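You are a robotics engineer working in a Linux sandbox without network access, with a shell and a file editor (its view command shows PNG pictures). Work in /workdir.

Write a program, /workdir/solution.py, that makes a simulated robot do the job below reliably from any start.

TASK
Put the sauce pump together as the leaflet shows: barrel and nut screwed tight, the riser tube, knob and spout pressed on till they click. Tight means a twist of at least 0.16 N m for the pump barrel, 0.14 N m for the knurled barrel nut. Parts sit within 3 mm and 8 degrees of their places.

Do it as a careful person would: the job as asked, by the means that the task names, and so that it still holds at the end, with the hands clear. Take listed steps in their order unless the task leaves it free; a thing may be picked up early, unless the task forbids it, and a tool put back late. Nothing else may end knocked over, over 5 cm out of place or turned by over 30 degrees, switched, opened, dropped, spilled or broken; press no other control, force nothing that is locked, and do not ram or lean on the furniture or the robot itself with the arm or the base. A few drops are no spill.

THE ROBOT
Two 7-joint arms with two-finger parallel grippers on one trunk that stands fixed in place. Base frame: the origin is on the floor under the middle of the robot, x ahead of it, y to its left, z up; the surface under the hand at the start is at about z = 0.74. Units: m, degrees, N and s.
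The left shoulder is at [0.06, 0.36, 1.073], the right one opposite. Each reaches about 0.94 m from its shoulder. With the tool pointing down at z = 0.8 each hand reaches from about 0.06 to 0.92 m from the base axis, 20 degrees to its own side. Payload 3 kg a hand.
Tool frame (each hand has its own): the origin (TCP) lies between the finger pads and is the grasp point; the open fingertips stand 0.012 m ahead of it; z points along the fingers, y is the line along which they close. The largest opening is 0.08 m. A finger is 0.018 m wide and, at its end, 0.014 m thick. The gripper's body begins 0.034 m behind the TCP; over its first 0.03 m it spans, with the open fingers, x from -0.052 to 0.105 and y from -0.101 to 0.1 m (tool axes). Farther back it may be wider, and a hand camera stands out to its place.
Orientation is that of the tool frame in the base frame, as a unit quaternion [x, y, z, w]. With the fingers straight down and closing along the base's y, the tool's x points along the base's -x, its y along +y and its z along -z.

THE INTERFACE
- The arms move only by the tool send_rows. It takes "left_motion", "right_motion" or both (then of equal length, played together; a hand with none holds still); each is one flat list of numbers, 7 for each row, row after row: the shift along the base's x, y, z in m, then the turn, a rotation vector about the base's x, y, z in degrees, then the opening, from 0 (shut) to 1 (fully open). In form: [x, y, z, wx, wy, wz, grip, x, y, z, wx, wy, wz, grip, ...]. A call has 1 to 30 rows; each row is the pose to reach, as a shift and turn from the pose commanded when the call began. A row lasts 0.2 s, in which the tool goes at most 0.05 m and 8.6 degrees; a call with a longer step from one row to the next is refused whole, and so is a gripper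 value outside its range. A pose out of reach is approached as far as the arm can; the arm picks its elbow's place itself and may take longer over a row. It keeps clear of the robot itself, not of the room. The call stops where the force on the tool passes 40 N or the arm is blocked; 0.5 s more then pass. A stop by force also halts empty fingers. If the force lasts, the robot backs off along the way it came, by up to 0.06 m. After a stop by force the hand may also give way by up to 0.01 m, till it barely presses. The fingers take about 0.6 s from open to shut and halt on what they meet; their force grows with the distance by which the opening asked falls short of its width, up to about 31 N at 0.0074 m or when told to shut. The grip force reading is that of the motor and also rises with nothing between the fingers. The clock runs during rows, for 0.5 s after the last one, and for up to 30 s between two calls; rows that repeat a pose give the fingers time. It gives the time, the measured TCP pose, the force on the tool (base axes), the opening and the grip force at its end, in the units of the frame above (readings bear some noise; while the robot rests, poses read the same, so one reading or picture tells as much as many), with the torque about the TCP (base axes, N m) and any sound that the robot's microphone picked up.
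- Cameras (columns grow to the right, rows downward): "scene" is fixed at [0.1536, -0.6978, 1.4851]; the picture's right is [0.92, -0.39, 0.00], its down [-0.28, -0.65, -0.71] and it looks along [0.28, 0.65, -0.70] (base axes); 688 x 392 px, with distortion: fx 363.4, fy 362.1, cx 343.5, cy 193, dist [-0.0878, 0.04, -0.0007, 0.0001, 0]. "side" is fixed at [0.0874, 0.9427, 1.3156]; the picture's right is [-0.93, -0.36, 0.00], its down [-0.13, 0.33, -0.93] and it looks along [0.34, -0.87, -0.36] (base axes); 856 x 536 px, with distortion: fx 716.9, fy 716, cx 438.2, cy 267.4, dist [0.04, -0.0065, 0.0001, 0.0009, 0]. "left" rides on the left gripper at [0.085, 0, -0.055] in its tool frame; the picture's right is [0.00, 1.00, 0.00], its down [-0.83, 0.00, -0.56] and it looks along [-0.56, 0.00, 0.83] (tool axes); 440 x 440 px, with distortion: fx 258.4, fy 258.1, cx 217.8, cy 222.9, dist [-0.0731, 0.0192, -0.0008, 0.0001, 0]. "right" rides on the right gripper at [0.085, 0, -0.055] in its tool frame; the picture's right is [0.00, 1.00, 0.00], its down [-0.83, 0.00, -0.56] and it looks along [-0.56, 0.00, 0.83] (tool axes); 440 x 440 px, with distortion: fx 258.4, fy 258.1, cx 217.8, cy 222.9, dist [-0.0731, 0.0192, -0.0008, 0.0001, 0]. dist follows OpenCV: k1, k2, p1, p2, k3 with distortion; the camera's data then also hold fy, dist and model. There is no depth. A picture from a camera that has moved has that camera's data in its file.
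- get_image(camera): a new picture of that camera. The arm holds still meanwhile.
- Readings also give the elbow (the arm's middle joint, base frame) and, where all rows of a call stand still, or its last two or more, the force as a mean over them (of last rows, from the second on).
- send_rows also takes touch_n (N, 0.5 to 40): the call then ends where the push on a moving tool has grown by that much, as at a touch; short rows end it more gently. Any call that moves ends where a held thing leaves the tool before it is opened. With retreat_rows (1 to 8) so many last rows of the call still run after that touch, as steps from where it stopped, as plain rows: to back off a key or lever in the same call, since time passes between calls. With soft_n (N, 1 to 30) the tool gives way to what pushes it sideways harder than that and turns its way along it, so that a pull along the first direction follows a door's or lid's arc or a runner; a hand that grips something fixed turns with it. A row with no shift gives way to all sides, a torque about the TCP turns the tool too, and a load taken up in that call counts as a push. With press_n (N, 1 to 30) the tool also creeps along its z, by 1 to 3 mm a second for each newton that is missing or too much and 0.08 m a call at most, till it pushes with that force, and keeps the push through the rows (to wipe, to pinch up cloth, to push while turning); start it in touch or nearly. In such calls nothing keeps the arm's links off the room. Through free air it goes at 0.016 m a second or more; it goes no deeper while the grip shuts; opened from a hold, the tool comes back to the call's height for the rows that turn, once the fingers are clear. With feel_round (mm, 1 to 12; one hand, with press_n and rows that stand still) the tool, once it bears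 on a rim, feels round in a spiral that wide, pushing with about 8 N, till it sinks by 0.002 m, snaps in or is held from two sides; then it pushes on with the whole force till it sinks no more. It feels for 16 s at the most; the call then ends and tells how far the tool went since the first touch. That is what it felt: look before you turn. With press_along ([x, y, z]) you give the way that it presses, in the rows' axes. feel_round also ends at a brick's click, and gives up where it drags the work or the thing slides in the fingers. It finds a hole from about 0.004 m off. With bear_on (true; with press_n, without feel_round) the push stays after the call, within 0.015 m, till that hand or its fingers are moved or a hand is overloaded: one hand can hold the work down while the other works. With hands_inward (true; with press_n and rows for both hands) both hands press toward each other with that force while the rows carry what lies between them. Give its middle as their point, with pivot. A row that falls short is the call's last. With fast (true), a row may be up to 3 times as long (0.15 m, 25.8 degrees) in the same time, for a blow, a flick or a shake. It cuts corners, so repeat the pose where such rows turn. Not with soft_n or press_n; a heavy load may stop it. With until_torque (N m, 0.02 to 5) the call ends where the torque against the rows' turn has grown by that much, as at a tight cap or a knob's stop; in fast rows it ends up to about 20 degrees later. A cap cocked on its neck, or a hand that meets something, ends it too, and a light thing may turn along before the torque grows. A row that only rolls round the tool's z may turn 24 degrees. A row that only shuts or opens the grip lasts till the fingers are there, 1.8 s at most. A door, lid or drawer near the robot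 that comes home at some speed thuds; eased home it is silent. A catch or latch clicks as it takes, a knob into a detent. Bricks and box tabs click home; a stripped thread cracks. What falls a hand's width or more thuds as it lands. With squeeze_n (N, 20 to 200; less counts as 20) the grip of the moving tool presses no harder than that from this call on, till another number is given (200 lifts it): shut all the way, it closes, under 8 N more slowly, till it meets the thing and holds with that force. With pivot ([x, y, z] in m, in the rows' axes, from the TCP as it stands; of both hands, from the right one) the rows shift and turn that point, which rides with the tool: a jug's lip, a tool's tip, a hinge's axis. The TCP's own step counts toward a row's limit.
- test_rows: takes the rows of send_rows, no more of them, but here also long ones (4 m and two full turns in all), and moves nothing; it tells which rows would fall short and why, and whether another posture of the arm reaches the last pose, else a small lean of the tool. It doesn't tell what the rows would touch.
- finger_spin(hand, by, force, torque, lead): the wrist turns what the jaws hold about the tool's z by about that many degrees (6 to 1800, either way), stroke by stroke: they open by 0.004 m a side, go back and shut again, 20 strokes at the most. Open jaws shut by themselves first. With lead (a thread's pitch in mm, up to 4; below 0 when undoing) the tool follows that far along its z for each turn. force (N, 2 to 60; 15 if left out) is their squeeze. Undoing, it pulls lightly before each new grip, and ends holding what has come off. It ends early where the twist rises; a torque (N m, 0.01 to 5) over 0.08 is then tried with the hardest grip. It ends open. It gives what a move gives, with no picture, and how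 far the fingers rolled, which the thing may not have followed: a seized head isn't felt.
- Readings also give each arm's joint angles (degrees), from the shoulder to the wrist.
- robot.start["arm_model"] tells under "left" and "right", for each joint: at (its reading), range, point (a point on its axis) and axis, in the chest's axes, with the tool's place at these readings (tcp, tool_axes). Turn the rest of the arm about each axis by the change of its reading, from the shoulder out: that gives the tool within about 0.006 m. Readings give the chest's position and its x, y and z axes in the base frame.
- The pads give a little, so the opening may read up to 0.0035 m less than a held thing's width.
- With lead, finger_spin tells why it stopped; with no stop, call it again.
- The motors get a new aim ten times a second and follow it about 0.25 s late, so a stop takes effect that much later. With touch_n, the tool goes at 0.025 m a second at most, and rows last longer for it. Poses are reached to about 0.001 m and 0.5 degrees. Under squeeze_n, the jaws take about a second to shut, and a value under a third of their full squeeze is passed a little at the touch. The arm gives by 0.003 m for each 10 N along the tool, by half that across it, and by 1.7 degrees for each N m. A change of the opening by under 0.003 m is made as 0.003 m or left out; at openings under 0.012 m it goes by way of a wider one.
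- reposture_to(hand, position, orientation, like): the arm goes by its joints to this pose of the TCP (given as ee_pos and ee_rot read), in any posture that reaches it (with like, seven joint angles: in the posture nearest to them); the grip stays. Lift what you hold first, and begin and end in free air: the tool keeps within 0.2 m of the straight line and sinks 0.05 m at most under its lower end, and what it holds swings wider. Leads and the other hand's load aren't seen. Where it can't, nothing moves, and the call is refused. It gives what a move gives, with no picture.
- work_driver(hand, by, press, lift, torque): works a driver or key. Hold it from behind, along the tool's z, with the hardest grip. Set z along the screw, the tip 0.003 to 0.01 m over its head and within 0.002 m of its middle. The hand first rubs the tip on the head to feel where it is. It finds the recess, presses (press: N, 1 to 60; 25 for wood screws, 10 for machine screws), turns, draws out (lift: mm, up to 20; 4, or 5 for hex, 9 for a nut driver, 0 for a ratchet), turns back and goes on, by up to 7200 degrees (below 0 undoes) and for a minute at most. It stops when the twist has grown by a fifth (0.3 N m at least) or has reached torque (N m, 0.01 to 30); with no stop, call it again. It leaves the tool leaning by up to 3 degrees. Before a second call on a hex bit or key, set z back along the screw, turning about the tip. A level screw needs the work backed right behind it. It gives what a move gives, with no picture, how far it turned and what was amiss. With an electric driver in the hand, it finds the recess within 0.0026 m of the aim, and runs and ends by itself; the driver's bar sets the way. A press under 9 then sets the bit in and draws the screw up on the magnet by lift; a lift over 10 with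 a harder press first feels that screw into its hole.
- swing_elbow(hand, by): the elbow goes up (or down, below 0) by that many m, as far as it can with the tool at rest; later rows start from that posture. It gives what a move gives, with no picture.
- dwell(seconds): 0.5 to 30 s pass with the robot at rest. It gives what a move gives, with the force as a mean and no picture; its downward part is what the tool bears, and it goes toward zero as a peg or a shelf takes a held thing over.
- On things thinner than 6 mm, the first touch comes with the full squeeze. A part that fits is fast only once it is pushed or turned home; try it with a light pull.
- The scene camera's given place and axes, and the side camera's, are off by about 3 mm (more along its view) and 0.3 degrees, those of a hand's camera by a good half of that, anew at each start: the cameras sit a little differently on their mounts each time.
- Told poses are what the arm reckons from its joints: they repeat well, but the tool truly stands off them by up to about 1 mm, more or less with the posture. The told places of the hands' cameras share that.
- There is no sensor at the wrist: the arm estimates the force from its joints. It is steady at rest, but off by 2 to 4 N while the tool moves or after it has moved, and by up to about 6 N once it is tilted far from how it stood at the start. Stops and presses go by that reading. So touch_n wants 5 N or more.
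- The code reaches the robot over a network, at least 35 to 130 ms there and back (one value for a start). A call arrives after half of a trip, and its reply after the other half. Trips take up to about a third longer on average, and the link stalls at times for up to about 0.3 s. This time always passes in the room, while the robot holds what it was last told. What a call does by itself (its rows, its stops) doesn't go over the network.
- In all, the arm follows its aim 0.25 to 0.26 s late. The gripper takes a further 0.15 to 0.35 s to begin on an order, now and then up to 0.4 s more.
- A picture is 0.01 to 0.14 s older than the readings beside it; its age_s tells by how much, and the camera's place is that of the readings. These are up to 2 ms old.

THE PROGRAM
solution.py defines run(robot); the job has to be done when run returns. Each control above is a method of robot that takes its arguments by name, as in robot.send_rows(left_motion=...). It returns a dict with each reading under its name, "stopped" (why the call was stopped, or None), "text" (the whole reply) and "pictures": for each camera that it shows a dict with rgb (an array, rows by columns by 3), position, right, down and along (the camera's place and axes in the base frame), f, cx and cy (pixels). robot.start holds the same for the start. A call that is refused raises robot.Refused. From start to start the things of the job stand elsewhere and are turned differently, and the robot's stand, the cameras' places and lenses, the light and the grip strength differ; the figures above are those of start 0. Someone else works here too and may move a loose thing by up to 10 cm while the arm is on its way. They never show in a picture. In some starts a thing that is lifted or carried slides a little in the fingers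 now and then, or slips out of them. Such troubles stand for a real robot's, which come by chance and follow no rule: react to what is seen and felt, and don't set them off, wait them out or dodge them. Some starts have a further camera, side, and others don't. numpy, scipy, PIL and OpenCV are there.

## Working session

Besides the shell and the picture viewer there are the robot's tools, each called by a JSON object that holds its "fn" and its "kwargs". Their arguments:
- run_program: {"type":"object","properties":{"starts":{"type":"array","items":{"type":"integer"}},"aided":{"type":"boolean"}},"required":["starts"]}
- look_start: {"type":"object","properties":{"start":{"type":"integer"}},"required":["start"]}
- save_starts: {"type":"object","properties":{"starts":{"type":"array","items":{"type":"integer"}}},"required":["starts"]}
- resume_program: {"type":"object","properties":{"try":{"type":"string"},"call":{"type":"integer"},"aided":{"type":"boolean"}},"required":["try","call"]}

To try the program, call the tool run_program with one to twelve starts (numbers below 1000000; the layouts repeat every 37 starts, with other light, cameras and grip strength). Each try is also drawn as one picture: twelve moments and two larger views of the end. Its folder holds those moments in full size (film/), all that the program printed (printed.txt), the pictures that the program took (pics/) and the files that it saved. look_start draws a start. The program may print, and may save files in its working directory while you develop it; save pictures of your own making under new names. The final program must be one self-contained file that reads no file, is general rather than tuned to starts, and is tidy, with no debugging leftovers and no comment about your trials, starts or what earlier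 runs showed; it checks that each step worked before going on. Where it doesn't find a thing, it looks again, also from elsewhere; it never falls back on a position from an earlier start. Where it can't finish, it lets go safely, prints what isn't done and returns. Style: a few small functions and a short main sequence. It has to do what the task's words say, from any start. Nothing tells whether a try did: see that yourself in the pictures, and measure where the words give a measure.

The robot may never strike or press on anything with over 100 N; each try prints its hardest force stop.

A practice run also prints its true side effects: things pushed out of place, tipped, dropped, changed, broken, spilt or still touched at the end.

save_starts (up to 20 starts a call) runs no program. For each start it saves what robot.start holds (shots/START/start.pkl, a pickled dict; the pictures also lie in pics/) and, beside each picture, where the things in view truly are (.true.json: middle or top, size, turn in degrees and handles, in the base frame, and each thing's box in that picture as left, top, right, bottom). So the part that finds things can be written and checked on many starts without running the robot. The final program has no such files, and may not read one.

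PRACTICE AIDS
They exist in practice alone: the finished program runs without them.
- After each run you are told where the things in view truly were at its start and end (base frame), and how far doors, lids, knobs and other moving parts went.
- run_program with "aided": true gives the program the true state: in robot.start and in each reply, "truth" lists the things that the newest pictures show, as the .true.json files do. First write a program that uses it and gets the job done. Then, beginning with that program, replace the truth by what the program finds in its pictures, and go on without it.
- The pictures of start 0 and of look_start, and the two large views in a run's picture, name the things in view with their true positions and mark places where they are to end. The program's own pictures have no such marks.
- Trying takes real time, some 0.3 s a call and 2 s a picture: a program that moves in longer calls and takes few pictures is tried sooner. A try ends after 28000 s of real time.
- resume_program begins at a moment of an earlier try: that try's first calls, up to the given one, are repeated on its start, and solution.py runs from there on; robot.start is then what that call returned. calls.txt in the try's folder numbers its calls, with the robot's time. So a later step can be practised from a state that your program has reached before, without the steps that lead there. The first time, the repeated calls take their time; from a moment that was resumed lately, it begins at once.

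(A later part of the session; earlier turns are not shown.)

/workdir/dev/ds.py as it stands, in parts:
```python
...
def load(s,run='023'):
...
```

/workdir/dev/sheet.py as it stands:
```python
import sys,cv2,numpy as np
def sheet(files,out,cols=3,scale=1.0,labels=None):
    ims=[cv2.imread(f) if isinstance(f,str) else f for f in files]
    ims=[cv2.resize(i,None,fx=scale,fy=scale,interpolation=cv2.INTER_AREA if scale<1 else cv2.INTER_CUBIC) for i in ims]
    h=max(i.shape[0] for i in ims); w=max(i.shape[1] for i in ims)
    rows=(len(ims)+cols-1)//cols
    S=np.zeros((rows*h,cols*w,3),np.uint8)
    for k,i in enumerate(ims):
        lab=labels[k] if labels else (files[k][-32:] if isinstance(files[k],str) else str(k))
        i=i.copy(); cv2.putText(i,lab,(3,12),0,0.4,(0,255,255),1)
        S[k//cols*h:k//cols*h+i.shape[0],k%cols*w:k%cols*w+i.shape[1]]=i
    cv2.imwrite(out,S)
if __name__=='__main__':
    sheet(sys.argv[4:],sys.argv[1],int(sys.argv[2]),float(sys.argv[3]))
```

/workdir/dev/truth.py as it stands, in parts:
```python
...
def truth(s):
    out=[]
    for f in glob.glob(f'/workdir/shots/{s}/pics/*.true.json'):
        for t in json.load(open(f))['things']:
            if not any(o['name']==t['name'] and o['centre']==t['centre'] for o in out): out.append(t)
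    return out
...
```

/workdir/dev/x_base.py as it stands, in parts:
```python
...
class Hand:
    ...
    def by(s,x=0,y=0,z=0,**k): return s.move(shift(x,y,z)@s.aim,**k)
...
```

```bash
cd /workdir && cat src/20_parts.py src/30_vision.py
```

```text
# ---------------------------------------------------------------- the parts, in millimetres, each from the middle of its foot

SOCKET_GAP = 66.3
SHAPES = {
    "block": [Box((-50, -99.2, 0), (50, 50.8, 5.5), corner=12), Box((-8.8, -49, 5.5), (8.8, -26, 23.3)),
              Tube(26.8, 5.5, 28.5, 12.7), Tube(26.8, 28.5, 48, 22.1, rims=(1,)),
              Tube(17, 5.5, 27.5, 9.8, y=-SOCKET_GAP), Tube(17, 27.5, 48, 12.7, y=-SOCKET_GAP, rims=(1,))],
    "large ball": [Ball(11)],
    "small ball": [Ball(8)],
    "seal": [Tube(20.2, 0, 5.6, 17.3)],
    "barrel": [Tube(19.9, 0, 70, 16.8, rims=(0,)), Tube(25.9, 70, 73, 0), Tube(20, 73, 89, 16.8)],
    "riser": [Tube(10.9, 0, 76), Tube(15.9, 76, 79.5), Tube(10.9, 79.5, 125), Tube(6.8, 125, 137, 4.7)],
    "lid": [Box((-48.2, -104.2, 0), (48.2, 45.8, 2.5), [(0, 0, 20.8), (0, -SOCKET_GAP, 11.8)]),
            Box((-50.7, -104.2, 0), (-48.2, 45.8, 13.7)), Box((48.2, -104.2, 0), (50.7, 45.8, 13.7))],
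    "spring": [Coil(16, 1.2, 55, 8)],
    "plunger": [Tube(16.4, 0, 12.3), Tube(6.9, 12.3, 96), Tube(3.9, 96, 107.5)],
    "nut": [Tube(24.8, 0, 18, 7.4)],
    "yellow collar": [Tube(14.9, 0, 12, 7.5)],
    "green collar": [Tube(14.9, 0, 12, 7.5)],
    "knob": [Tube(18.9, 0, 18), Tube(18.9, 18, 24, top=13, rims=(1,))],
    "spout": [Tube(11.9, 0, 24, 7.8, rims=(0,)), Tube(11.9, 24, 28, top=8), pipe((-11, 0, 20.1), (-73, 0, 28.8), 5.6),
              pipe((-73, 0, 28.8), (-84, 0, 21.7), 5.6), pipe((-84, 0, 21.7), (-84.5, 0, 6.7), 5.6, rims=(1,))],
}


# ---------------------------------------------------------------- seeing

def edge_points(image):
    """Sub-pixel places, normals and strengths of a colour picture's edges."""
    smooth = cv2.GaussianBlur(np.sqrt(image + 20) * 22, (0, 0), 0.8)
    gx, gy = (cv2.Scharr(smooth, cv2.CV_32F, dx, 1 - dx) / 32 for dx in (1, 0))
    a, b = (gx * gx - gy * gy).mean(2), 2 * (gx * gy).mean(2)
    strength, direction = np.sqrt(np.hypot(a, b)), np.arctan2(b, a) / 2
    nx, ny = np.cos(direction), np.sin(direction)
    v, u = np.indices(strength.shape, np.float32)
    ahead, behind = (cv2.remap(strength, u + s * nx, v + s * ny, cv2.INTER_CUBIC) for s in (1, -1))
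    floor = max(1.2, 3 * np.percentile(strength, 35))
    peak = (strength > floor) & (strength >= ahead) & (strength > behind)
    offset = (ahead - behind)[peak] / (2 * (2 * strength - ahead - behind)[peak])
    normals = np.c_[nx[peak], ny[peak]]
    return np.c_[u[peak], v[peak]] + offset[:, None] * normals, normals, np.minimum(strength[peak] / (2 * floor), 1)


def doubled(normals):
    """Directions with twice the angle, so that opposite ones are alike."""
    return np.stack([normals[..., 0] ** 2 - normals[..., 1] ** 2, 2 * normals[..., 0] * normals[..., 1]], -1)


class Picture:
    """An undistorted picture with its edges. mount is the shared correction of the camera's told place."""
    TWIST = 3.0

    def __init__(self, data, mount, blockers=()):
        self.focal, self.centre = data["f"], np.array([data["cx"], data["cy"]])
        lens = np.array([[data["f"], 0, data["cx"]], [0, data.get("fy", data["f"]), data["cy"]], [0, 0, 1]])
        ideal = np.array([[data["f"], 0, data["cx"]], [0, data["f"], data["cy"]], [0, 0, 1]])
        self.size = np.array(data["rgb"].shape[1::-1])
        maps = cv2.initUndistortRectifyMap(lens, np.array(data.get("dist", np.zeros(5)), float), None, ideal, tuple(self.size), cv2.CV_32FC1)
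        self.image = cv2.remap(data["rgb"].astype(np.float32), *maps, cv2.INTER_CUBIC, borderMode=cv2.BORDER_REPLICATE).clip(0, 255)
        self.told = shift(*data["position"])
        self.told[:3, :3] = Rotation.from_matrix(np.c_[data["right"], data["down"], data["along"]]).as_matrix()
        self.mount, self.blockers = mount, list(blockers)
        self.points, self.normals, self.strengths = edge_points(self.image)
        self.tree = cKDTree(np.c_[self.points, self.TWIST * doubled(self.normals)])

    @property
    def pose(self):
        return self.told @ self.mount

    def project(self, points):
        local = carry(inverse(self.pose), points)
        return self.focal * local[..., :2] / np.maximum(local[..., 2:], 1e-3) + self.centre

    def shows(self, pixels, margin=3):
        return ((pixels > margin) & (pixels < self.size - 1 - margin)).all(-1)

    def rays(self, pixels):
        return unit(np.c_[(pixels - self.centre) / self.focal, np.ones(len(pixels))] @ self.pose[:3, :3].T)

    def draw(self, edges):
        """Pixels and picture normals of edges."""
        pixels = self.project(edges[..., :3])
        along = unit(self.project(edges[..., :3] + 1e-4 * edges[..., 3:]) - pixels)
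        return pixels, along[..., ::-1] * (1, -1)

    def edges_of(self, solids, pose, others=()):
        edges = visible_edges(solids, pose, self.pose[:3, 3], [*self.blockers, *others])
        return edges[self.shows(self.project(edges[:, :3]))]

    def match(self, edges, reach):
        """For each model edge: its normal, how far along it the nearest like edge lies, and a weight."""
        pixels, normals = self.draw(edges)
        _, nearest = self.tree.query(np.c_[pixels, self.TWIST * doubled(normals)])
        offset = self.points[nearest] - pixels
        across = (offset * normals).sum(1)
        aside = np.maximum(np.sqrt(np.maximum((offset ** 2).sum(1) - across ** 2, 0)) - 1, 0)
        skew = 1 - (self.normals[nearest] * normals).sum(1) ** 2
        weight = self.strengths[nearest] * np.exp(-(across ** 2 + aside ** 2) / (2 * reach ** 2) - skew / 0.1)
        return normals, across, weight

    def slopes(self, points, normals):
        """Pixels along the normal for each metre that a point moves."""
        local = carry(inverse(self.pose), points)
        depth = local[:, 2:]
        return self.focal / depth * np.c_[normals, -(normals * local[:, :2]).sum(1, keepdims=True) / depth] @ self.pose[:3, :3].T


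def nudge(step):
    return shift(*step[:3]) @ turn(*np.degrees(step[3:]))


def leeway(sideways, up, tilt, spin):
    """How far a pose may be off, from millimetres and degrees."""
    return np.r_[np.array([sideways, sideways, up]) * MM, np.radians([tilt, tilt, spin])]


def fit(solids, guess, pictures, slack, others=(), reaches=(4, 4, 3, 2, 2, 1.5, 1, 1, 0.7, 0.7)):
    """Moves a model till its edges lie on those of the pictures; gives the pose and the share of edges that do."""
    middle = carry(guess, middle_of(solids))
    pose, total = guess, np.zeros(6)
    for index, reach in enumerate(reaches):
        if index % 3 == 0:
            own = [carry_edges(inverse(pose), picture.edges_of(solids, pose, others)) for picture in pictures]
        stiffness, pull = np.diag(slack ** -2), -total / slack ** 2
        for picture, edges in zip(pictures, own):
            edges = carry_edges(pose, edges)
            normals, across, weight = picture.match(edges, reach)
            slope = picture.slopes(edges[:, :3], normals)
            rows = np.c_[slope, np.cross(edges[:, :3] - middle - total[:3], slope)]
            stiffness, pull = stiffness + 0.3 * (rows.T * weight) @ rows, pull + 0.3 * (rows.T * weight) @ across
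        step = np.linalg.solve(stiffness, pull)
        pose, total = about(middle + total[:3], nudge(step)) @ pose, total + step
    return pose, agreement(solids, pose, pictures, others)


def agreement(solids, pose, pictures, others=()):
    weights = np.concatenate([picture.match(picture.edges_of(solids, pose, others), 0.8)[2] for picture in pictures])
    return weights.sum() / (len(weights) + 10)


def middle_of(solids):
    corners = np.vstack([carry(solid.frame, [solid.low, solid.high]) for solid in solids])
    return (corners.min(0) + corners.max(0)) / 2
```

```bash
cd /workdir && cat dev/x_base.py dev/mk.sh dev/ds.py dev/fing.py dev/truth.py dev/x15.py
```

```text
import pickle
def fingers(w):
    w=w*500
    return [Box((-11,w-1,-40),(11,w+16,13),drawn=False),Box((-11,-w-16,-40),(11,-w+1,13),drawn=False),Box((-32,-102,-100),(32,102,-33),drawn=False),Box((-13,w+4,-40),(13,w+30,-10),drawn=False),Box((-13,-w-30,-40),(13,-w-4,-10),drawn=False)]
class Rig:
    def __init__(s,robot):
        s.r=robot; s.last=robot.start; s.truth={}; s.note(robot.start)
        s.hands={h:Hand(s,h) for h in HANDS}
    def note(s,r):
        for t in r.get('truth') or []: s.truth[t['name']]=t
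        s.seen=r.get('truth')
    def call(s,name,**k):
        s.last=getattr(s.r,name)(**k); return s.last
    def tell(s,*names):
        for t in s.seen or []:
            if any(n in t['name'] for n in names): print('   T',t['name'],t['centre'],t['yaw'],t['tilt'],t['foot_top_z'])
class Hand:
    def __init__(s,rig,side):
        s.rig,s.side=rig,side; s.grip=min(1,s.read('gripper_width')/0.08); s.mount=np.eye(4)
        if s.read('gripper_force')>5: s.grip=0
        s.aim=s.pose
    def read(s,k): return s.rig.last[s.side+'_'+k]
    @property
    def pose(s):
        T=shift(*s.read('ee_pos')); T[:3,:3]=Rotation.from_quat(s.read('ee_rot')).as_matrix(); return T
    def say(s,tag=''):
        r=s.rig.last; extra=[l for l in r['text'].split('\n') if not l.startswith(('left','right','chest','clock'))]
        print(tag,np.round(s.pose[:3,3],4),'F',s.read('contact_force'),'M',s.read('wrist_torque'),'w',s.read('gripper_width'),s.read('gripper_force'),extra)
    def rows(s,rows,**k):
        return s.rig.call('send_rows',**{s.side+'_motion':[float(x) for r in rows for x in r]},**k)
    def move(s,goal,step=0.035,**k):
        while True:
            d=goal[:3,3]-s.aim[:3,3]; w=rotation_vector(goal@inverse(s.aim))
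            n=int(max(1,np.ceil(np.linalg.norm(d)/step),np.ceil(np.linalg.norm(w)/8))); m=min(n,30)
            r=s.rows([[*(d*i/n),*(w*i/n),s.grip] for i in range(1,m+1)],**k)
            s.aim=s.pose if r['stopped'] or 'press_n' in k else shift(*d*m/n)@about(s.aim[:3,3],turn(*w*m/n))@s.aim
            if r['stopped'] and not k: s.say('STOP')
            if n<=30 or r['stopped']: return r
    def exact(s,goal):
        s.move(goal,step=0.008); s.rig.call('dwell',seconds=0.5)
        e=goal@inverse(s.pose); err=goal[:3,3]-s.pose[:3,3]
        if np.linalg.norm(err)>0.0004: print('  err',np.round(err*1000,1),np.round(rotation_vector(e),2)); s.aim=s.pose; s.move(goal)
    def by(s,x=0,y=0,z=0,**k): return s.move(shift(x,y,z)@s.aim,**k)
    def jaws(s,w,**k):
        s.grip=w/0.08; return s.rows([[0,0,0,0,0,0,s.grip]],**k)
    def over(s,goal,z):
        p=s.aim.copy()
        if p[2,3]<z: p[2,3]=z; s.move(p)
        g=goal.copy(); g[2,3]=max(z,g[2,3]); s.move(g); s.move(goal)
    def pic(s,name=None):
        r=s.rig.r.get_image(camera=s.side); d=r['pictures'][s.side]; s.rig.note(r)
        if name: pickle.dump({**d,'truth':r.get('truth'),'read':{k:v for k,v in s.rig.last.items() if k not in('pictures','arm_model')}},open(name+'.pkl','wb'))
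        return Picture(d,s.mount,[(fingers(s.read('gripper_width')),s.pose)])
    def view(s,target,dist,yaw,pitch,name=None,z=1.0):
        T=tool(0,0,0,yaw,pitch); T[:3,3]=np.array(target)-carry(T,np.array([-0.42,0,0.907])*dist+[0.085,0,-0.055])
        s.over(T,z); return s.pic(name)
def tool(x,y,z,yaw=0,pitch=0): return shift(x,y,z)@turn(z=yaw)@turn(y=-pitch)@DOWN
def tpose(t,dy=0): return shift(*t['centre'][:2],t['foot_top_z'][0])@turn(z=t['yaw']+90)@shift(y=dy)
REST=leeway(3,0.3,0.1,3)
def tell(g,*n):
    for t in g.seen:
        if t['name'] in n: print('   T',t['name'],t['centre'],t['yaw'],t['tilt'],t['foot_top_z'])
def grab(L,name,p,open_,yaw=0,shut=0,z=0.97,up=0.05):
    L.grip=open_/0.08; L.over(tool(*(p+[0,0,0.04]),yaw),z); L.pic('pre_'+name); L.exact(tool(*p,yaw)); L.jaws(shut); L.say('grip '+name)
    if up: L.by(z=up); L.say('lift'); return L.pic('held_'+name)
#!/bin/bash
cd /workdir; cat src/00_head.py src/10_solids.py src/20_parts.py src/30_vision.py dev/x_base.py $@ > solution.py
exec(open('/workdir/dev/dims.py').read()); exec(open('/workdir/src/20_parts.py').read())
import os
STARTS=[38,40,45,47,54,57,59,65,39,41,42,43]
def load(s,run='023'):
    M={}; ps={os.path.basename(f)[:-4]:loadpic(f,M) for f in sorted(glob.glob(f'/workdir/runs/{run}_start{s}/*.pkl'))}
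    for h in HANDS:
        own=[p for p in ps.values() if p.hand==h]
        d=np.mean([p.told[:3,3]-carry(p.tools[h],[0.085,0,-0.055]) for p in own],0)
        for p in own: p.told[:3,3]-=d
    T={}
    for p in ps.values():
        for t in p.truth: 
            n=t['name']
            if n=='portion collar': n+=str(t['centre'])
            T[n]=t
    return ps,T,M
def rectify(p,F,x0,x1,y0,y1,res=0.001):
    X,Y=np.meshgrid(np.arange(x0,x1,res),np.arange(y0,y1,res))
    uv=p.project(carry(F,np.stack([X,Y,0*X],-1))).astype(np.float32)
    return cv2.cvtColor(cv2.remap(p.image,uv[...,0],uv[...,1],cv2.INTER_CUBIC).clip(0,255).astype(np.uint8),cv2.COLOR_RGB2BGR)
exec(open('/workdir/dev/ds.py').read())
class Wire(Solid):
    def __init__(s,lines,sp=1):
        s.edges=np.vstack([segment(np.array(a)*MM,np.array(b)*MM,sp*MM) for a,b in lines]); s.low,s.high=s.edges[:,:3].min(0),s.edges[:,:3].max(0)
    def hides(s,start,way,reach): return np.zeros(len(start),bool)
def FW(w=80):
    out=[]
    for sg in (1,-1):
        p=lambda x,y,z:(x,sg*(w/2+y),z)
        out+=[(p(8.7,1,9.83),p(8.7,12.3,9.83)),(p(8.7,2,-5.02),p(8.7,7.5,-5.02)),(p(8.7,9.12,-4),p(8.57,9.12,8.6)),(p(8.7,14,-4),p(8.52,14,8.6)),(p(-8.7,1.5,-5.09),p(-8.7,7,-5.09)),(p(-7.6,8.2,-5.02),p(7.7,8.2,-5.02))]
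    return [Wire(out)]
def meanpic(s,h):
    ds=[pickle.load(open(f'/workdir/runs/023_start{s}/{h[0].upper()}{k}.pkl','rb')) for k in 'w0123']
    d={**ds[0],'rgb':np.mean([d['rgb'] for d in ds],0)}; r=d['read']
    T=shift(*r[h+'_ee_pos']); T[:3,:3]=Rotation.from_quat(r[h+'_ee_rot']).as_matrix()
    p=Picture(d,np.eye(4)); T=p.told@inverse(shift(0.085,0,-0.055)@turn(y=-34.24)@turn(z=90)); p.tool=T; p.w=r[h+'_gripper_width']; return p
def fingerfit(p):
    W=FW(); c=[p.tool@shift(*np.array(d)*MM) for d in itertools.product(np.arange(-6,6.1,1),np.arange(-5,5.1,1),(-4,-2,0,2,4))]
    e=W[0].edges; sc=[p.match(carry_edges(T,e),1.5)[2].sum() for T in c]
    return max((fit(W,c[i],[p],leeway(2,2,0.01,0.01),reaches=(2,1.5,1,1,0.7,0.7)) for i in np.argsort(sc)[-4:]),key=lambda r:r[1])
if __name__=='__main__':
  ims=[]; out={}
  for s in STARTS:
    for h in HANDS:
        p=meanpic(s,h); T,a=fingerfit(p); out[s,h]=(inverse(p.tool)@T)[:3,3]
        print(s,h,p.w,round(a,2),(out[s,h]*1000).round(2),((inverse(p.tool)@p.told)[:3,3]*1000).round(1))
        if len(ims)<4: ims.append(overlay(p,[(FW(),T)],4)[270*4:440*4,0:140*4])
  pickle.dump(out,open('/tmp/fing.pkl','wb'))
  sheet(ims,'/tmp/a.png',4,0.7)
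import json,glob,collections
def truth(s):
    out=[]
    for f in glob.glob(f'/workdir/shots/{s}/pics/*.true.json'):
        for t in json.load(open(f))['things']:
            if not any(o['name']==t['name'] and o['centre']==t['centre'] for o in out): out.append(t)
    return out
if __name__=='__main__':
    by=collections.defaultdict(list)
    import os
    for s in range(40):
        if not os.path.exists(f'/workdir/shots/{s}'): continue
        for t in truth(s): by[t['name']].append((s,t))
    for n,l in by.items():
        print(n, l[0][1]['size'])
        last=None
        for s,t in l:
            k=(t['centre'],t['yaw'],t['tilt'],t['foot_top_z'])
            if k!=last: print('  ',s,*k)
            last=k
def run(robot):
    g=Rig(robot); L,R=g.hands['left'],g.hands['right']
    for H,y in ((L,0.2),(R,-0.3)): H.over(tool(0.42,y,1.12),1.0)
    L.pic('Lw'); R.pic('Rw')
    for H,O,sg,b,names in ((L,R,1,'barrel board',('riser tube','plunger','return spring')),(R,L,-1,'lid board',('sauce spout',))):
        O.over(tool(0.35,-sg*0.45,1.12),1.05)
        c=g.truth[b]['centre']
        for k,yaw in enumerate((45,-45,-135,-205)):
            T=tool(c[0],c[1],0.99,sg*yaw)@shift(x=0.06); H.move(T,step=0.048); H.pic(f'{H.side[0].upper()}{k}')
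        H.move(tool(c[0],c[1],0.99,-sg*90))
        for n in names:
            t=g.truth[n]; p=t['centre']; z=max(0.90,t['foot_top_z'][1]+0.06)
            if p[0]>c[0]+0.05 or n=='riser tube': z=max(z,0.92)
            H.over(tool(p[0]-0.01,p[1],z,-sg*90),0.97); H.pic(n.split()[-1]+'0')
            H.move(tool(p[0]-0.01,p[1],z,0)); H.pic(n.split()[-1]+'1')
        H.by(z=0.1)
```

```bash
cd /workdir && cat dev/dims.py dev/pk.py dev/pc.py; ls runs; ls runs/023_start38; python3 -c "
import pickle
d=pickle.load(open('runs/023_start38/L0.pkl','rb'))
for t in d['truth']: print(t)
print(d.keys()); print(d['read'].keys())
"
```

```text
"""joint fit of poses, camera mounts, and shape parameters"""
import pickle,sys,glob
import numpy as np
exec(open('/workdir/src/00_head.py').read()+open('/workdir/src/10_solids.py').read()+open('/workdir/src/30_vision.py').read())
sys.path.insert(0,'/workdir/dev')
from sheet import sheet
def overlay(pic,bodies,s=3,crop=None,pad=12,color=True):
    im=cv2.resize(cv2.cvtColor(pic.image.astype(np.uint8),cv2.COLOR_RGB2BGR),None,fx=s,fy=s,interpolation=cv2.INTER_CUBIC)
    allp=[]
    for k,(sol,pose) in enumerate(bodies):
        e=pic.edges_of(sol,pose,[b for j,b in enumerate(bodies) if j!=k])
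        if not len(e): continue
        px,n=pic.draw(e); w=pic.match(e,0.8)[2]
        if crop is None or k in crop: allp.append(px)
        for p,ww in zip(px,w):
            cv2.circle(im,tuple(np.round(((p+0.5)*s-0.5)*4).astype(int)),4,(0,255,0) if ww>0.4 else (0,0,255),-1,cv2.LINE_AA,2)
    if crop is not None and allp:
        a=np.vstack(allp); lo=np.maximum(a.min(0)-pad,0); hi=a.max(0)+pad
        im=im[int(lo[1]*s):int(hi[1]*s),int(lo[0]*s):int(hi[0]*s)]
    return im
def fitbox(im,w,h):
    k=min(w/im.shape[1],h/im.shape[0]); return cv2.resize(im,None,fx=k,fy=k,interpolation=cv2.INTER_AREA)
def joint(items,P,free,mounts,reaches=(3,3,2,2,1.5,1.5,1,1,0.8,0.8,0.7,0.7),mslack=leeway(2,2,0.2,0.2),pslack=2.0):
    """items: list of dict(make=f(P)->solids, pose, pics, slack)"""
    P=dict(P); P0=dict(P); mk=list(mounts); n=6*len(items)+6*len(mk)+len(free)
    tot=np.zeros(n); sl=np.concatenate([it['slack'] for it in items]+[mslack]*len(mk)+[np.full(len(free),pslack)])
    for reach in reaches:
        H=np.diag(sl**-2); g=-tot/sl**2
        for i,it in enumerate(items):
            sol=it['make'](P); pose=it['pose']; mid=carry(pose,middle_of(sol)); it['mid']=mid
            var=[]
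            for k in free:
                s2=it['make']({**P,k:P[k]+1e-4}); var.append(s2)
            for pic in it['pics']:
                eye=pic.pose[:3,3]
                al=lambda so: np.vstack([carry_edges(pose@s.frame,s.outline(carry(inverse(pose@s.frame),eye))) for s in so])
                e=al(sol); others=[(o['make'](P),o['pose']) for o in items if o is not it and o.get('run')==it.get('run') and any(q is pic for q in o['pics'])]
                keep=~hidden(e[:,:3],eye,[(sol,pose)]+pic.blockers+others)&pic.shows(pic.project(e[:,:3]))
                if not keep.any(): continue
                nn,ac,w=pic.match(e[keep],reach); slp=pic.slopes(e[keep,:3],nn)
                J=np.zeros((keep.sum(),n)); J[:,6*i:6*i+6]=np.c_[slp,np.cross(e[keep,:3]-mid,slp)]
                m=[j for j,q in enumerate(mk) if mounts[q] is pic.mount]
                if m:
                    R=pic.pose[:3,:3]; o=6*len(items)+6*m[0]
                    J[:,o:o+6]=-np.c_[slp@R,np.cross(e[keep,:3]-eye,slp)@R]
                for j,s2 in enumerate(var):
                    e2=al(s2)
                    if e2.shape==e.shape: J[:,n-len(free)+j]=((e2-e)[keep,:3]*slp).sum(1)/1e-4
                H+=0.3*(J.T*w)@J; g+=0.3*(J.T*w)@ac
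        st=np.linalg.solve(H,g); tot+=st
        for i,it in enumerate(items): it['pose']=about(it['mid'],nudge(st[6*i:6*i+6]))@it['pose']
        for j,q in enumerate(mk): o=6*len(items)+6*j; mounts[q][:]=mounts[q]@nudge(st[o:o+6])
        for j,k in enumerate(free): P[k]+=st[n-len(free)+j]
    sd=np.sqrt(np.diag(np.linalg.inv(H)))
    print(' '.join(f'{k}={P[k]:.2f}({sd[n-len(free)+j]:.2f})' for j,k in enumerate(free)))
    for q in mk: print(q,np.round(mounts[q][:3,3]*1000,2),np.round(rotation_vector(mounts[q]),2))
    return P
FING=lambda w:[Box((-11,w/2-1,-40),(11,w/2+26,13),drawn=False),Box((-11,-w/2-26,-40),(11,-w/2+1,13),drawn=False),Box((-32,-102,-100),(32,102,-33),drawn=False),Box((-13,w/2,-40),(13,w/2+40,-10),drawn=False),Box((-13,-w/2-40,-40),(13,-w/2,-10),drawn=False)]
def loadpic(f,mounts,key=None):
    d=pickle.load(open(f,'rb')); r=d['read']
    tools={}
    for h in HANDS:
        T=shift(*r[h+'_ee_pos']); T[:3,:3]=Rotation.from_quat(r[h+'_ee_rot']).as_matrix(); tools[h]=T
    h=min(HANDS,key=lambda h:np.linalg.norm(carry(tools[h],[0.085,0,-0.055])-d['position']))
    m=mounts.setdefault((key,h),np.eye(4))
    p=Picture(d,m,[(FING(r[h+'_gripper_width']*1000),tools[h])]); p.hand=h; p.tools=tools; p.name=f.split('/')[-1]; p.truth=d.get('truth'); p.read=r
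    return p
import pickle,sys,cv2,glob
sys.path.insert(0,'/workdir/dev')
from sheet import sheet
out,cols,scale=sys.argv[1],int(sys.argv[2]),float(sys.argv[3])
ims=[];labs=[]
for f in sys.argv[4:]:
    p=pickle.load(open(f,'rb')); ims.append(cv2.cvtColor(p['rgb'],cv2.COLOR_RGB2BGR)[:400]); labs.append(f.split('/')[-1])
sheet(ims,out,cols,scale,labs)
import pickle,sys,cv2,glob
sys.path.insert(0,'/workdir/dev')
from sheet import sheet
# pc.py cols scale x0 x1 y0 y1 names...
D=sorted(glob.glob('/workdir/runs/*'))[-1]
cols,scale=int(sys.argv[1]),float(sys.argv[2]); x0,x1,y0,y1=map(int,sys.argv[3:7])
ims=[cv2.cvtColor(pickle.load(open(f'{D}/{n}.pkl','rb'))['rgb'],cv2.COLOR_RGB2BGR)[y0:y1,x0:x1] for n in sys.argv[7:]]
sheet(ims,'/tmp/a.png',cols,scale,sys.argv[7:])
002_start1
004_start0
005_start0
005_start1
005_start2
005_start29
005_start3
005_start37
005_start8
006_start0
007_start0
008_start0
009_start0
010_start0
011_start0
012_start0
013_start0
014_start0
015_start0
016_start0
017_start0
018_start0
019_start0
020_start0
021_start0
022_start0
023_start38
023_start39
023_start40
023_start41
023_start42
023_start43
023_start45
023_start47
023_start54
023_start57
023_start59
023_start65
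L0.pkl
L1.pkl
L2.pkl
L3.pkl
Lw.pkl
R0.pkl
R1.pkl
R2.pkl
R3.pkl
Rw.pkl
calls.txt
film
film.png
pics
plunger0.pkl
plunger1.pkl
printed.txt
solution.py
spout0.pkl
spout1.pkl
spring0.pkl
spring1.pkl
tube0.pkl
tube1.pkl
{'name': 'valve block', 'centre': [0.54, -0.146, 0.764], 'size': [0.15, 0.1, 0.048], 'yaw': -95.0, 'tilt': 0, 'foot_top_z': [0.74, 0.788]}
{'name': 'large valve ball', 'centre': [0.44, 0.065, 0.771], 'size': [0.022, 0.022, 0.022], 'yaw': -90.0, 'tilt': 0, 'foot_top_z': [0.76, 0.782]}
{'name': 'small valve ball', 'centre': [0.44, -0.005, 0.767], 'size': [0.016, 0.016, 0.016], 'yaw': -90.0, 'tilt': 0, 'foot_top_z': [0.759, 0.775]}
{'name': 'barrel seal', 'centre': [0.445, 0.133, 0.764], 'size': [0.04, 0.04, 0.006], 'yaw': -90.0, 'tilt': 0, 'foot_top_z': [0.761, 0.767]}
{'name': 'pump lid', 'centre': [0.655, -0.375, 0.772], 'size': [0.15, 0.102, 0.014], 'yaw': -90.0, 'tilt': 0, 'foot_top_z': [0.765, 0.779]}
{'name': 'return spring', 'centre': [0.359, 0.147, 0.756], 'size': [0.032, 0.032, 0.055], 'yaw': 87.0, 'tilt': 90, 'foot_top_z': [0.738, 0.774]}
{'name': 'plunger', 'centre': [0.445, 0.197, 0.794], 'size': [0.033, 0.033, 0.108], 'yaw': 171.0, 'tilt': 0, 'foot_top_z': [0.74, 0.848]}
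{'name': 'portion collar', 'centre': [0.385, -0.383, 0.755], 'size': [0.03, 0.03, 0.012], 'yaw': 88.0, 'tilt': 90, 'foot_top_z': [0.734, 0.776]}
{'name': 'portion collar', 'centre': [0.528, -0.383, 0.759], 'size': [0.03, 0.03, 0.012], 'yaw': -111.0, 'tilt': 0, 'foot_top_z': [0.753, 0.765]}
{'name': 'pump barrel', 'centre': [0.655, 0.125, 0.798], 'size': [0.052, 0.052, 0.089], 'yaw': -90.0, 'tilt': 0, 'foot_top_z': [0.753, 0.842]}
{'name': 'riser tube', 'centre': [0.655, 0.015, 0.821], 'size': [0.032, 0.032, 0.137], 'yaw': -90.0, 'tilt': 0, 'foot_top_z': [0.753, 0.89]}
{'name': 'knurled barrel nut', 'centre': [0.545, -0.31, 0.762], 'size': [0.05, 0.05, 0.018], 'yaw': -90.0, 'tilt': 0, 'foot_top_z': [0.753, 0.771]}
{'name': 'plunger knob', 'centre': [0.431, -0.31, 0.765], 'size': [0.038, 0.038, 0.024], 'yaw': 119.0, 'tilt': 0, 'foot_top_z': [0.753, 0.777]}
{'name': 'sauce spout', 'centre': [0.497, -0.472, 0.759], 'size': [0.024, 0.104, 0.037], 'yaw': -137.0, 'tilt': 73, 'foot_top_z': [0.739, 0.779]}
{'name': 'barrel board', 'centre': [0.555, 0.065, 0.757], 'size': [0.22, 0.31, 0.035], 'yaw': -90.0, 'tilt': 0, 'foot_top_z': [0.74, 0.775]}
{'name': 'sauce pump leaflet', 'centre': [0.845, -0.162, 0.873], 'size': [0.42, 0.193, 0.265], 'yaw': -90.0, 'tilt': 0, 'foot_top_z': [0.74, 1.005]}
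dict_keys(['position', 'right', 'down', 'along', 'f', 'cx', 'cy', 'fy', 'dist', 'model', 'age_s', 'rgb', 'truth', 'read'])
dict_keys(['stopped', 'text', 'clock', 'left_ee_pos', 'left_ee_rot', 'left_contact_force', 'left_wrist_torque', 'left_gripper_width', 'left_gripper_force', 'left_joint angles', 'left_elbow', 'right_ee_pos', 'right_ee_rot', 'right_contact_force', 'right_wrist_torque', 'right_gripper_width', 'right_gripper_force', 'right_joint angles', 'right_elbow', "left joints allow a turn about the tool's z of", 'chest position', 'chest axes', 'truth'])
```

```bash
cd /workdir && python3 dev/pk.py /tmp/a.png 4 1.0 runs/023_start45/{Lw,L0,L1,L2,L3,tube0,plunger0,spring0,Rw,R0,R1,R2,R3,spout0,spout1,tube1}.pkl; cat dev/x14.py; cat dev/x13.py
```

```text
def run(robot):
    g=Rig(robot); L,R=g.hands['left'],g.hands['right']
    L.move(L.aim@shift(z=-0.08)); L.move(tool(0.45,0.35,1.12,-180)); R.move(tool(0.45,-0.14,1.05,45))
    R.pic(); tell(g,'plunger','riser tube')
    big=np.array([0.4658,-0.1387,0])
    def push(H,name):
        for i in range(12):
            H.by(z=-0.0015); H.say('push'); H.pic(); tell(g,name)
            if 'heard' in g.last['text'] or H.read('contact_force')[2]>28: break
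    grab(R,'knob',np.array([0.45,-0.31,0.770]),0.06,90); tell(g,'plunger knob')
    R.over(tool(*big+[0,0,0.956],90),0.98); R.pic('at_knob')
    R.by(z=-0.03,touch_n=6); R.say('down'); R.pic('on_knob'); tell(g,'plunger knob','plunger')
    push(R,'plunger knob')
    R.jaws(0.05); R.by(z=0.08); R.pic('after_knob'); tell(g,'plunger knob','plunger','portion collar')
    P=np.array([[ 0.9793,  0.0972, -0.1774,  0.4648],[ 0.1771,  0.0117,  0.9841, -0.4311],[ 0.0978, -0.9952, -0.0058,  0.7647],[0,0,0,1]]); P[:3,:3]=Rotation.from_matrix(P[:3,:3]).as_matrix()
    c=carry(P,[-0.055,0,0.0263]); A=tool(c[0],c[1],0.7667,heading(P)-8)
    grab(R,'spout',A[:3,3],0.035,heading(P)-8,z=1.0); tell(g,'sauce spout')
    GA=inverse(P)@A
    S=shift(0.48,0.05,1.03)@turn(x=-45)
    B=S@shift(0,0,0.021)@turn(z=180)@DOWN
    R.over(S@GA,1.03); R.say('A'); R.pic('h0')
    L.grip=0.04/0.08; L.move(B@shift(z=-0.07)); L.pic('h1'); tell(g,'sauce spout')
    L.move(B,touch_n=6); L.say('B'); L.pic('h2'); L.jaws(0); L.say('shut'); R.say(); R.jaws(0.03); R.move(R.aim@shift(z=-0.06)); L.pic('h3'); tell(g,'sauce spout')
    R.move(tool(0.45,-0.4,1.1))
    L.move(tool(0.459,-0.204,1.0,-186)); L.move(tool(0.459,-0.204,0.935,-186)); L.pic('h4'); tell(g,'sauce spout','riser tube')
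    L.by(z=-0.03,touch_n=6); L.say('down'); L.pic('h5'); tell(g,'sauce spout','riser tube')
    if L.pose[2,3]>0.923:
        L.rows([[0,0,0,0,0,0,0]]*3,press_n=10,feel_round=3); L.say('feel'); L.aim=L.pose
    push(L,'sauce spout')
    L.jaws(0.04); L.by(z=0.08); L.pic('h6'); tell(g,'sauce spout','riser tube','plunger knob')
def run(robot):
    g=Rig(robot); L,R=g.hands['left'],g.hands['right']
    R.jaws(0.06); R.aim=R.pose; R.move(R.aim@shift(z=-0.08)); R.move(tool(0.42,-0.14,1.02,160,-44)); R.move(tool(0.45,-0.3,1.05,0)); R.move(tool(0.48,-0.14,1.02,0)); R.pic(); tell(g,'plunger','pump barrel','riser tube')
    big=np.array([0.4652,-0.1388,0])
    for n,p in (('yellow',[0.564,-0.378,0.7675]),('green',[0.424,-0.362,0.7675])):
        grab(R,n,np.array(p),0.05); tell(g,'portion collar')
        R.over(tool(*big+[0,0,0.953]),0.98); R.pic('at_'+n)
        R.by(z=-0.05,touch_n=6); R.say('down'); R.jaws(0.04); R.pic('on_'+n); tell(g,'portion collar','plunger'); R.by(z=0.06)
    grab(R,'knob',np.array([0.45,-0.31,0.770]),0.06); tell(g,'plunger knob')
    R.over(tool(*big+[0,0,0.956]),0.98); R.pic('at_knob')
    R.by(z=-0.03,touch_n=6); R.say('down'); R.pic('on_knob'); tell(g,'plunger knob','plunger')
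    for i in range(12):
        R.by(z=-0.0015); R.say('push'); R.pic(); tell(g,'plunger knob')
        if 'heard' in g.last['text'] or R.read('contact_force')[2]>28: break
    R.jaws(0.05); R.by(z=0.08); R.pic('after_knob'); tell(g,'plunger knob','plunger','portion collar')
    # handover rehearsal
    S=shift(0.45,0.10,1.05)@turn(x=-45)
    A=S@shift(-0.06,0,0.025)@turn(x=90)@DOWN     # from -y side
    B=S@shift(0,0,0.021)@turn(z=180)@DOWN
    print(A.round(2),B.round(2))
    R.grip=0.011/0.08; L.grip=0.04/0.08
    R.move(tool(0.4,-0.1,1.1)); R.move(A); R.say('A'); print(R.read('joint angles'))
    L.move(tool(0.45,0.3,1.12,-90)); L.move(tool(0.45,0.3,1.12,-180)); L.move(B@shift(z=-0.07)); L.say('B0'); print(L.read('joint angles')); L.pic('h0')
    L.move(B,step=0.01); L.say('B'); print(B[:3,3]); L.pic('h1'); R.pic('h2')
    for i in range(4): L.move(S@shift(x=-0.003)@inverse(S)@L.aim); L.say('nearer')
```

View /tmp/a.png

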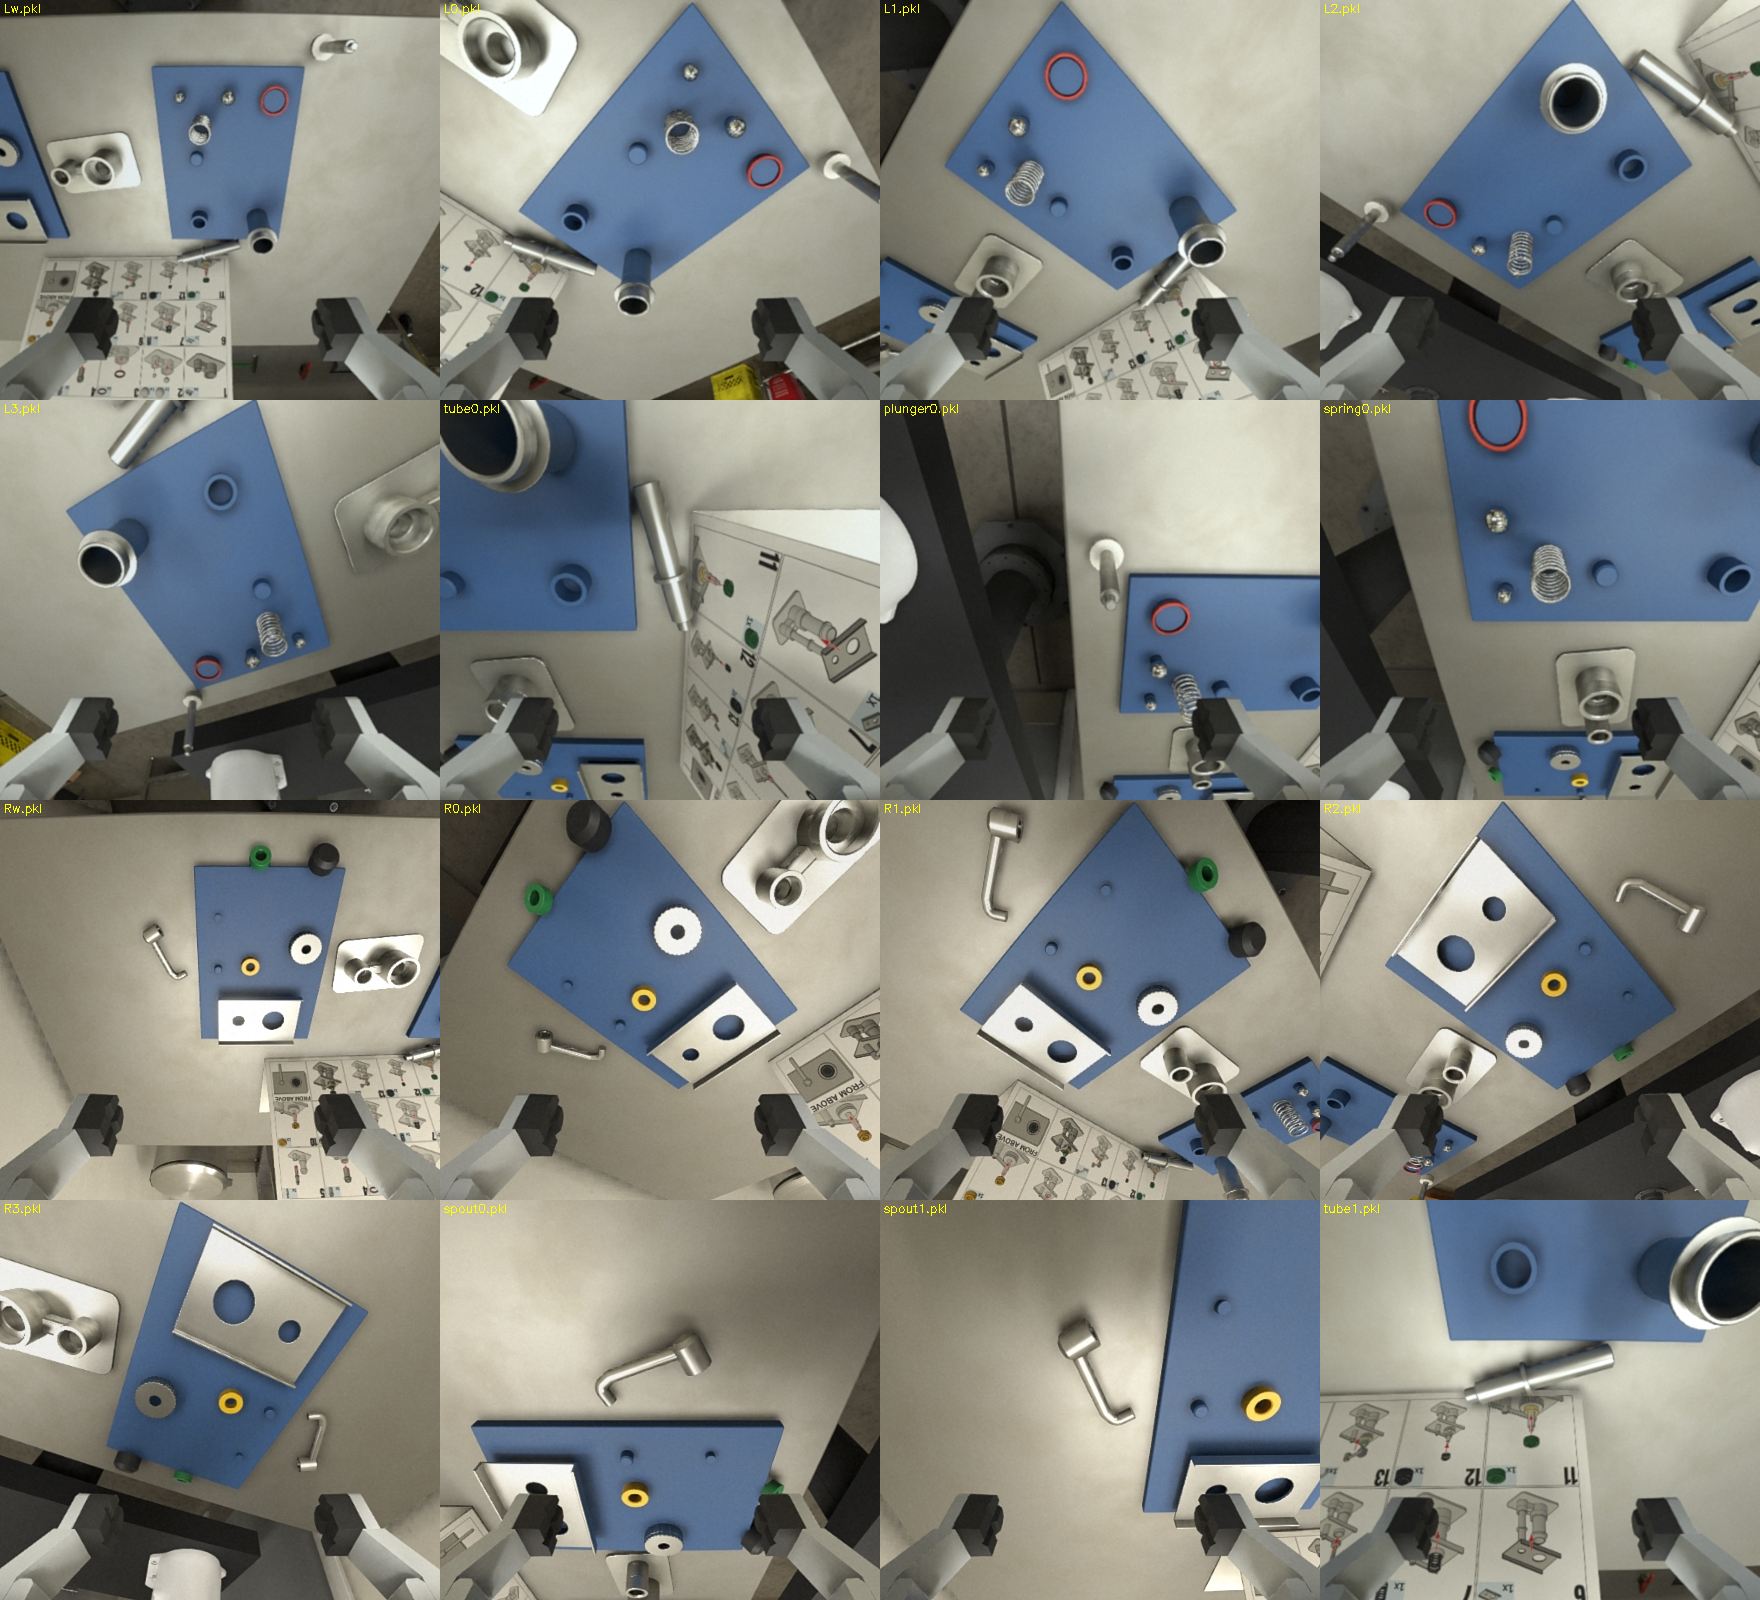

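```bash
cd /workdir && cat > /tmp/l.py <<'E'
import sys; sys.path.insert(0,'dev')
from truth import truth
import numpy as np
for s in range(37):
    T=truth(s); by={}
    for t in T: by.setdefault(t['name'],[]).append(t)
    b=by['barrel board'][0]; c=np.array(b['centre'][:2])
    out=f"{s:2d} B({c[0]:.2f},{c[1]:.2f})"
    for n,k in (('riser tube','ri'),('return spring','sp'),('plunger','pl'),('knurled barrel nut','nut'),('portion collar','co'),('plunger knob','kn'),('sauce spout','so')):
        for t in by.get(n,[]):
            d=(np.array(t['centre'][:2])-c)*1000
            out+=f" {k}({d[0]:.0f},{d[1]:.0f},{(t['centre'][2]-0.74)*1000:.0f}"+(f" t{t['tilt']}" if t['tilt'] else '')+")"
    print(out)
E
python3 /tmp/l.py
```

```text
 0 B(0.56,0.07) ri(100,-50,81) sp(-63,-39,40) pl(-183,17,54) nut(-10,-375,22) co(9,-443,19) co(-131,-427,19) kn(-105,-375,25) so(-133,-487,21 t90)
 1 B(0.56,0.07) ri(100,-50,81) sp(-196,82,16 t90) pl(-110,132,54) nut(-10,-375,22) co(-170,-448,15 t90) co(-27,-448,19) kn(-124,-375,25) so(-58,-537,19 t73)
 2 B(0.54,0.27) ri(99,-51,81) sp(6,-23,40) pl(-15,50,67) nut(10,-377,22) co(33,-451,19) co(-146,-402,13 t33) kn(-67,-391,25) so(-136,-536,16 t57)
 3 B(0.66,0.21) ri(61,-34,28 t86) sp(-59,-9,40) pl(-163,151,54) nut(-28,-379,22) co(-153,-428,19) co(-95,-435,19) kn(-118,-360,25) so(-50,-582,14 t174)
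 4 B(0.66,0.17) ri(156,-33,27 t76) sp(-57,-20,40) pl(25,-10,67) nut(-36,-380,22) co(-163,-443,14 t41) co(3,-467,19) kn(-126,-370,25) so(-108,-561,18 t90)
 5 B(0.66,0.17) ri(139,-48,28 t86) sp(-181,-16,27) pl(-151,146,54) nut(-10,-375,22) co(-3,-453,19) co(-105,-450,19) kn(-127,-384,25) so(-13,-578,9 t90)
 6 B(0.66,0.17) ri(100,-50,81) sp(-66,-15,40) pl(-180,124,54) nut(7,-374,22) co(-182,-425,6) co(-45,-485,19) kn(-113,-381,25) so(-134,-561,20 t90)
 7 B(0.56,0.12) ri(138,-50,28 t86) sp(-41,-10,40) pl(-167,138,54) nut(-10,-375,22) co(-35,-450,19) co(-184,-495,6) kn(-79,-379,25) so(-122,-531,21 t90)
 8 B(0.51,0.21) ri(186,-35,15 t86) sp(-73,-40,40) pl(-179,132,54) nut(-39,-374,22) co(-6,-461,19) co(-165,-456,13 t35) kn(-166,-367,20 t34) so(-22,-605,9 t90)
 9 B(0.56,0.07) ri(69,-31,28 t86) sp(-171,142,27) pl(-15,50,67) nut(-10,-375,22) co(-153,-455,19) co(-70,-467,19) kn(-82,-371,25) so(-43,-603,9 t91)
10 B(0.60,0.17) ri(150,-41,27 t76) sp(-192,-29,16 t90) pl(-8,-26,67) nut(-55,-385,22) co(-13,-465,19) co(-163,-457,19) kn(-116,-377,25) so(-63,-592,9 t91)
11 B(0.66,0.07) ri(190,-35,15 t86) sp(-180,-46,27) pl(-181,67,54) nut(-5,-377,22) co(-120,-450,19) co(-182,-394,6) kn(-100,-375,25) so(-20,-586,19 t135)
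12 B(0.60,0.17) ri(183,-68,17 t96) sp(-97,127,27) pl(-184,43,54) nut(-22,-387,22) co(-2,-466,19) co(-136,-435,19) kn(-105,-375,25) so(-41,-611,9 t91)
13 B(0.66,0.12) ri(180,-21,17 t96) sp(19,-46,40) pl(-182,129,54) nut(-10,-375,22) co(-71,-449,19) co(-162,-418,14 t43) kn(-105,-375,25) so(-93,-555,18 t80)
14 B(0.56,0.27) ri(100,-50,81) sp(44,-44,40) pl(-153,133,54) nut(-10,-375,22) co(-21,-467,19) co(-105,-450,19) kn(-134,-385,25) so(-121,-531,21 t90)
15 B(0.70,0.12) ri(157,-36,27 t76) sp(3,-19,40) pl(-184,88,54) nut(-10,-375,22) co(-177,-434,6) co(-23,-453,19) kn(-124,-360,25) so(-45,-588,9 t90)
16 B(0.66,0.17) ri(100,-50,81) sp(-128,143,27) pl(-57,-31,67) nut(-10,-375,22) co(13,-465,19) co(-77,-460,19) kn(-124,-377,25) so(-49,-564,16 t91)Traceback (most recent call last):
  File "/tmp/l.py", line 7, in <module>
    b=by['barrel board'][0]; c=np.array(b['centre'][:2])
      ~~^^^^^^^^^^^^^^^^
KeyError: 'barrel board'
```

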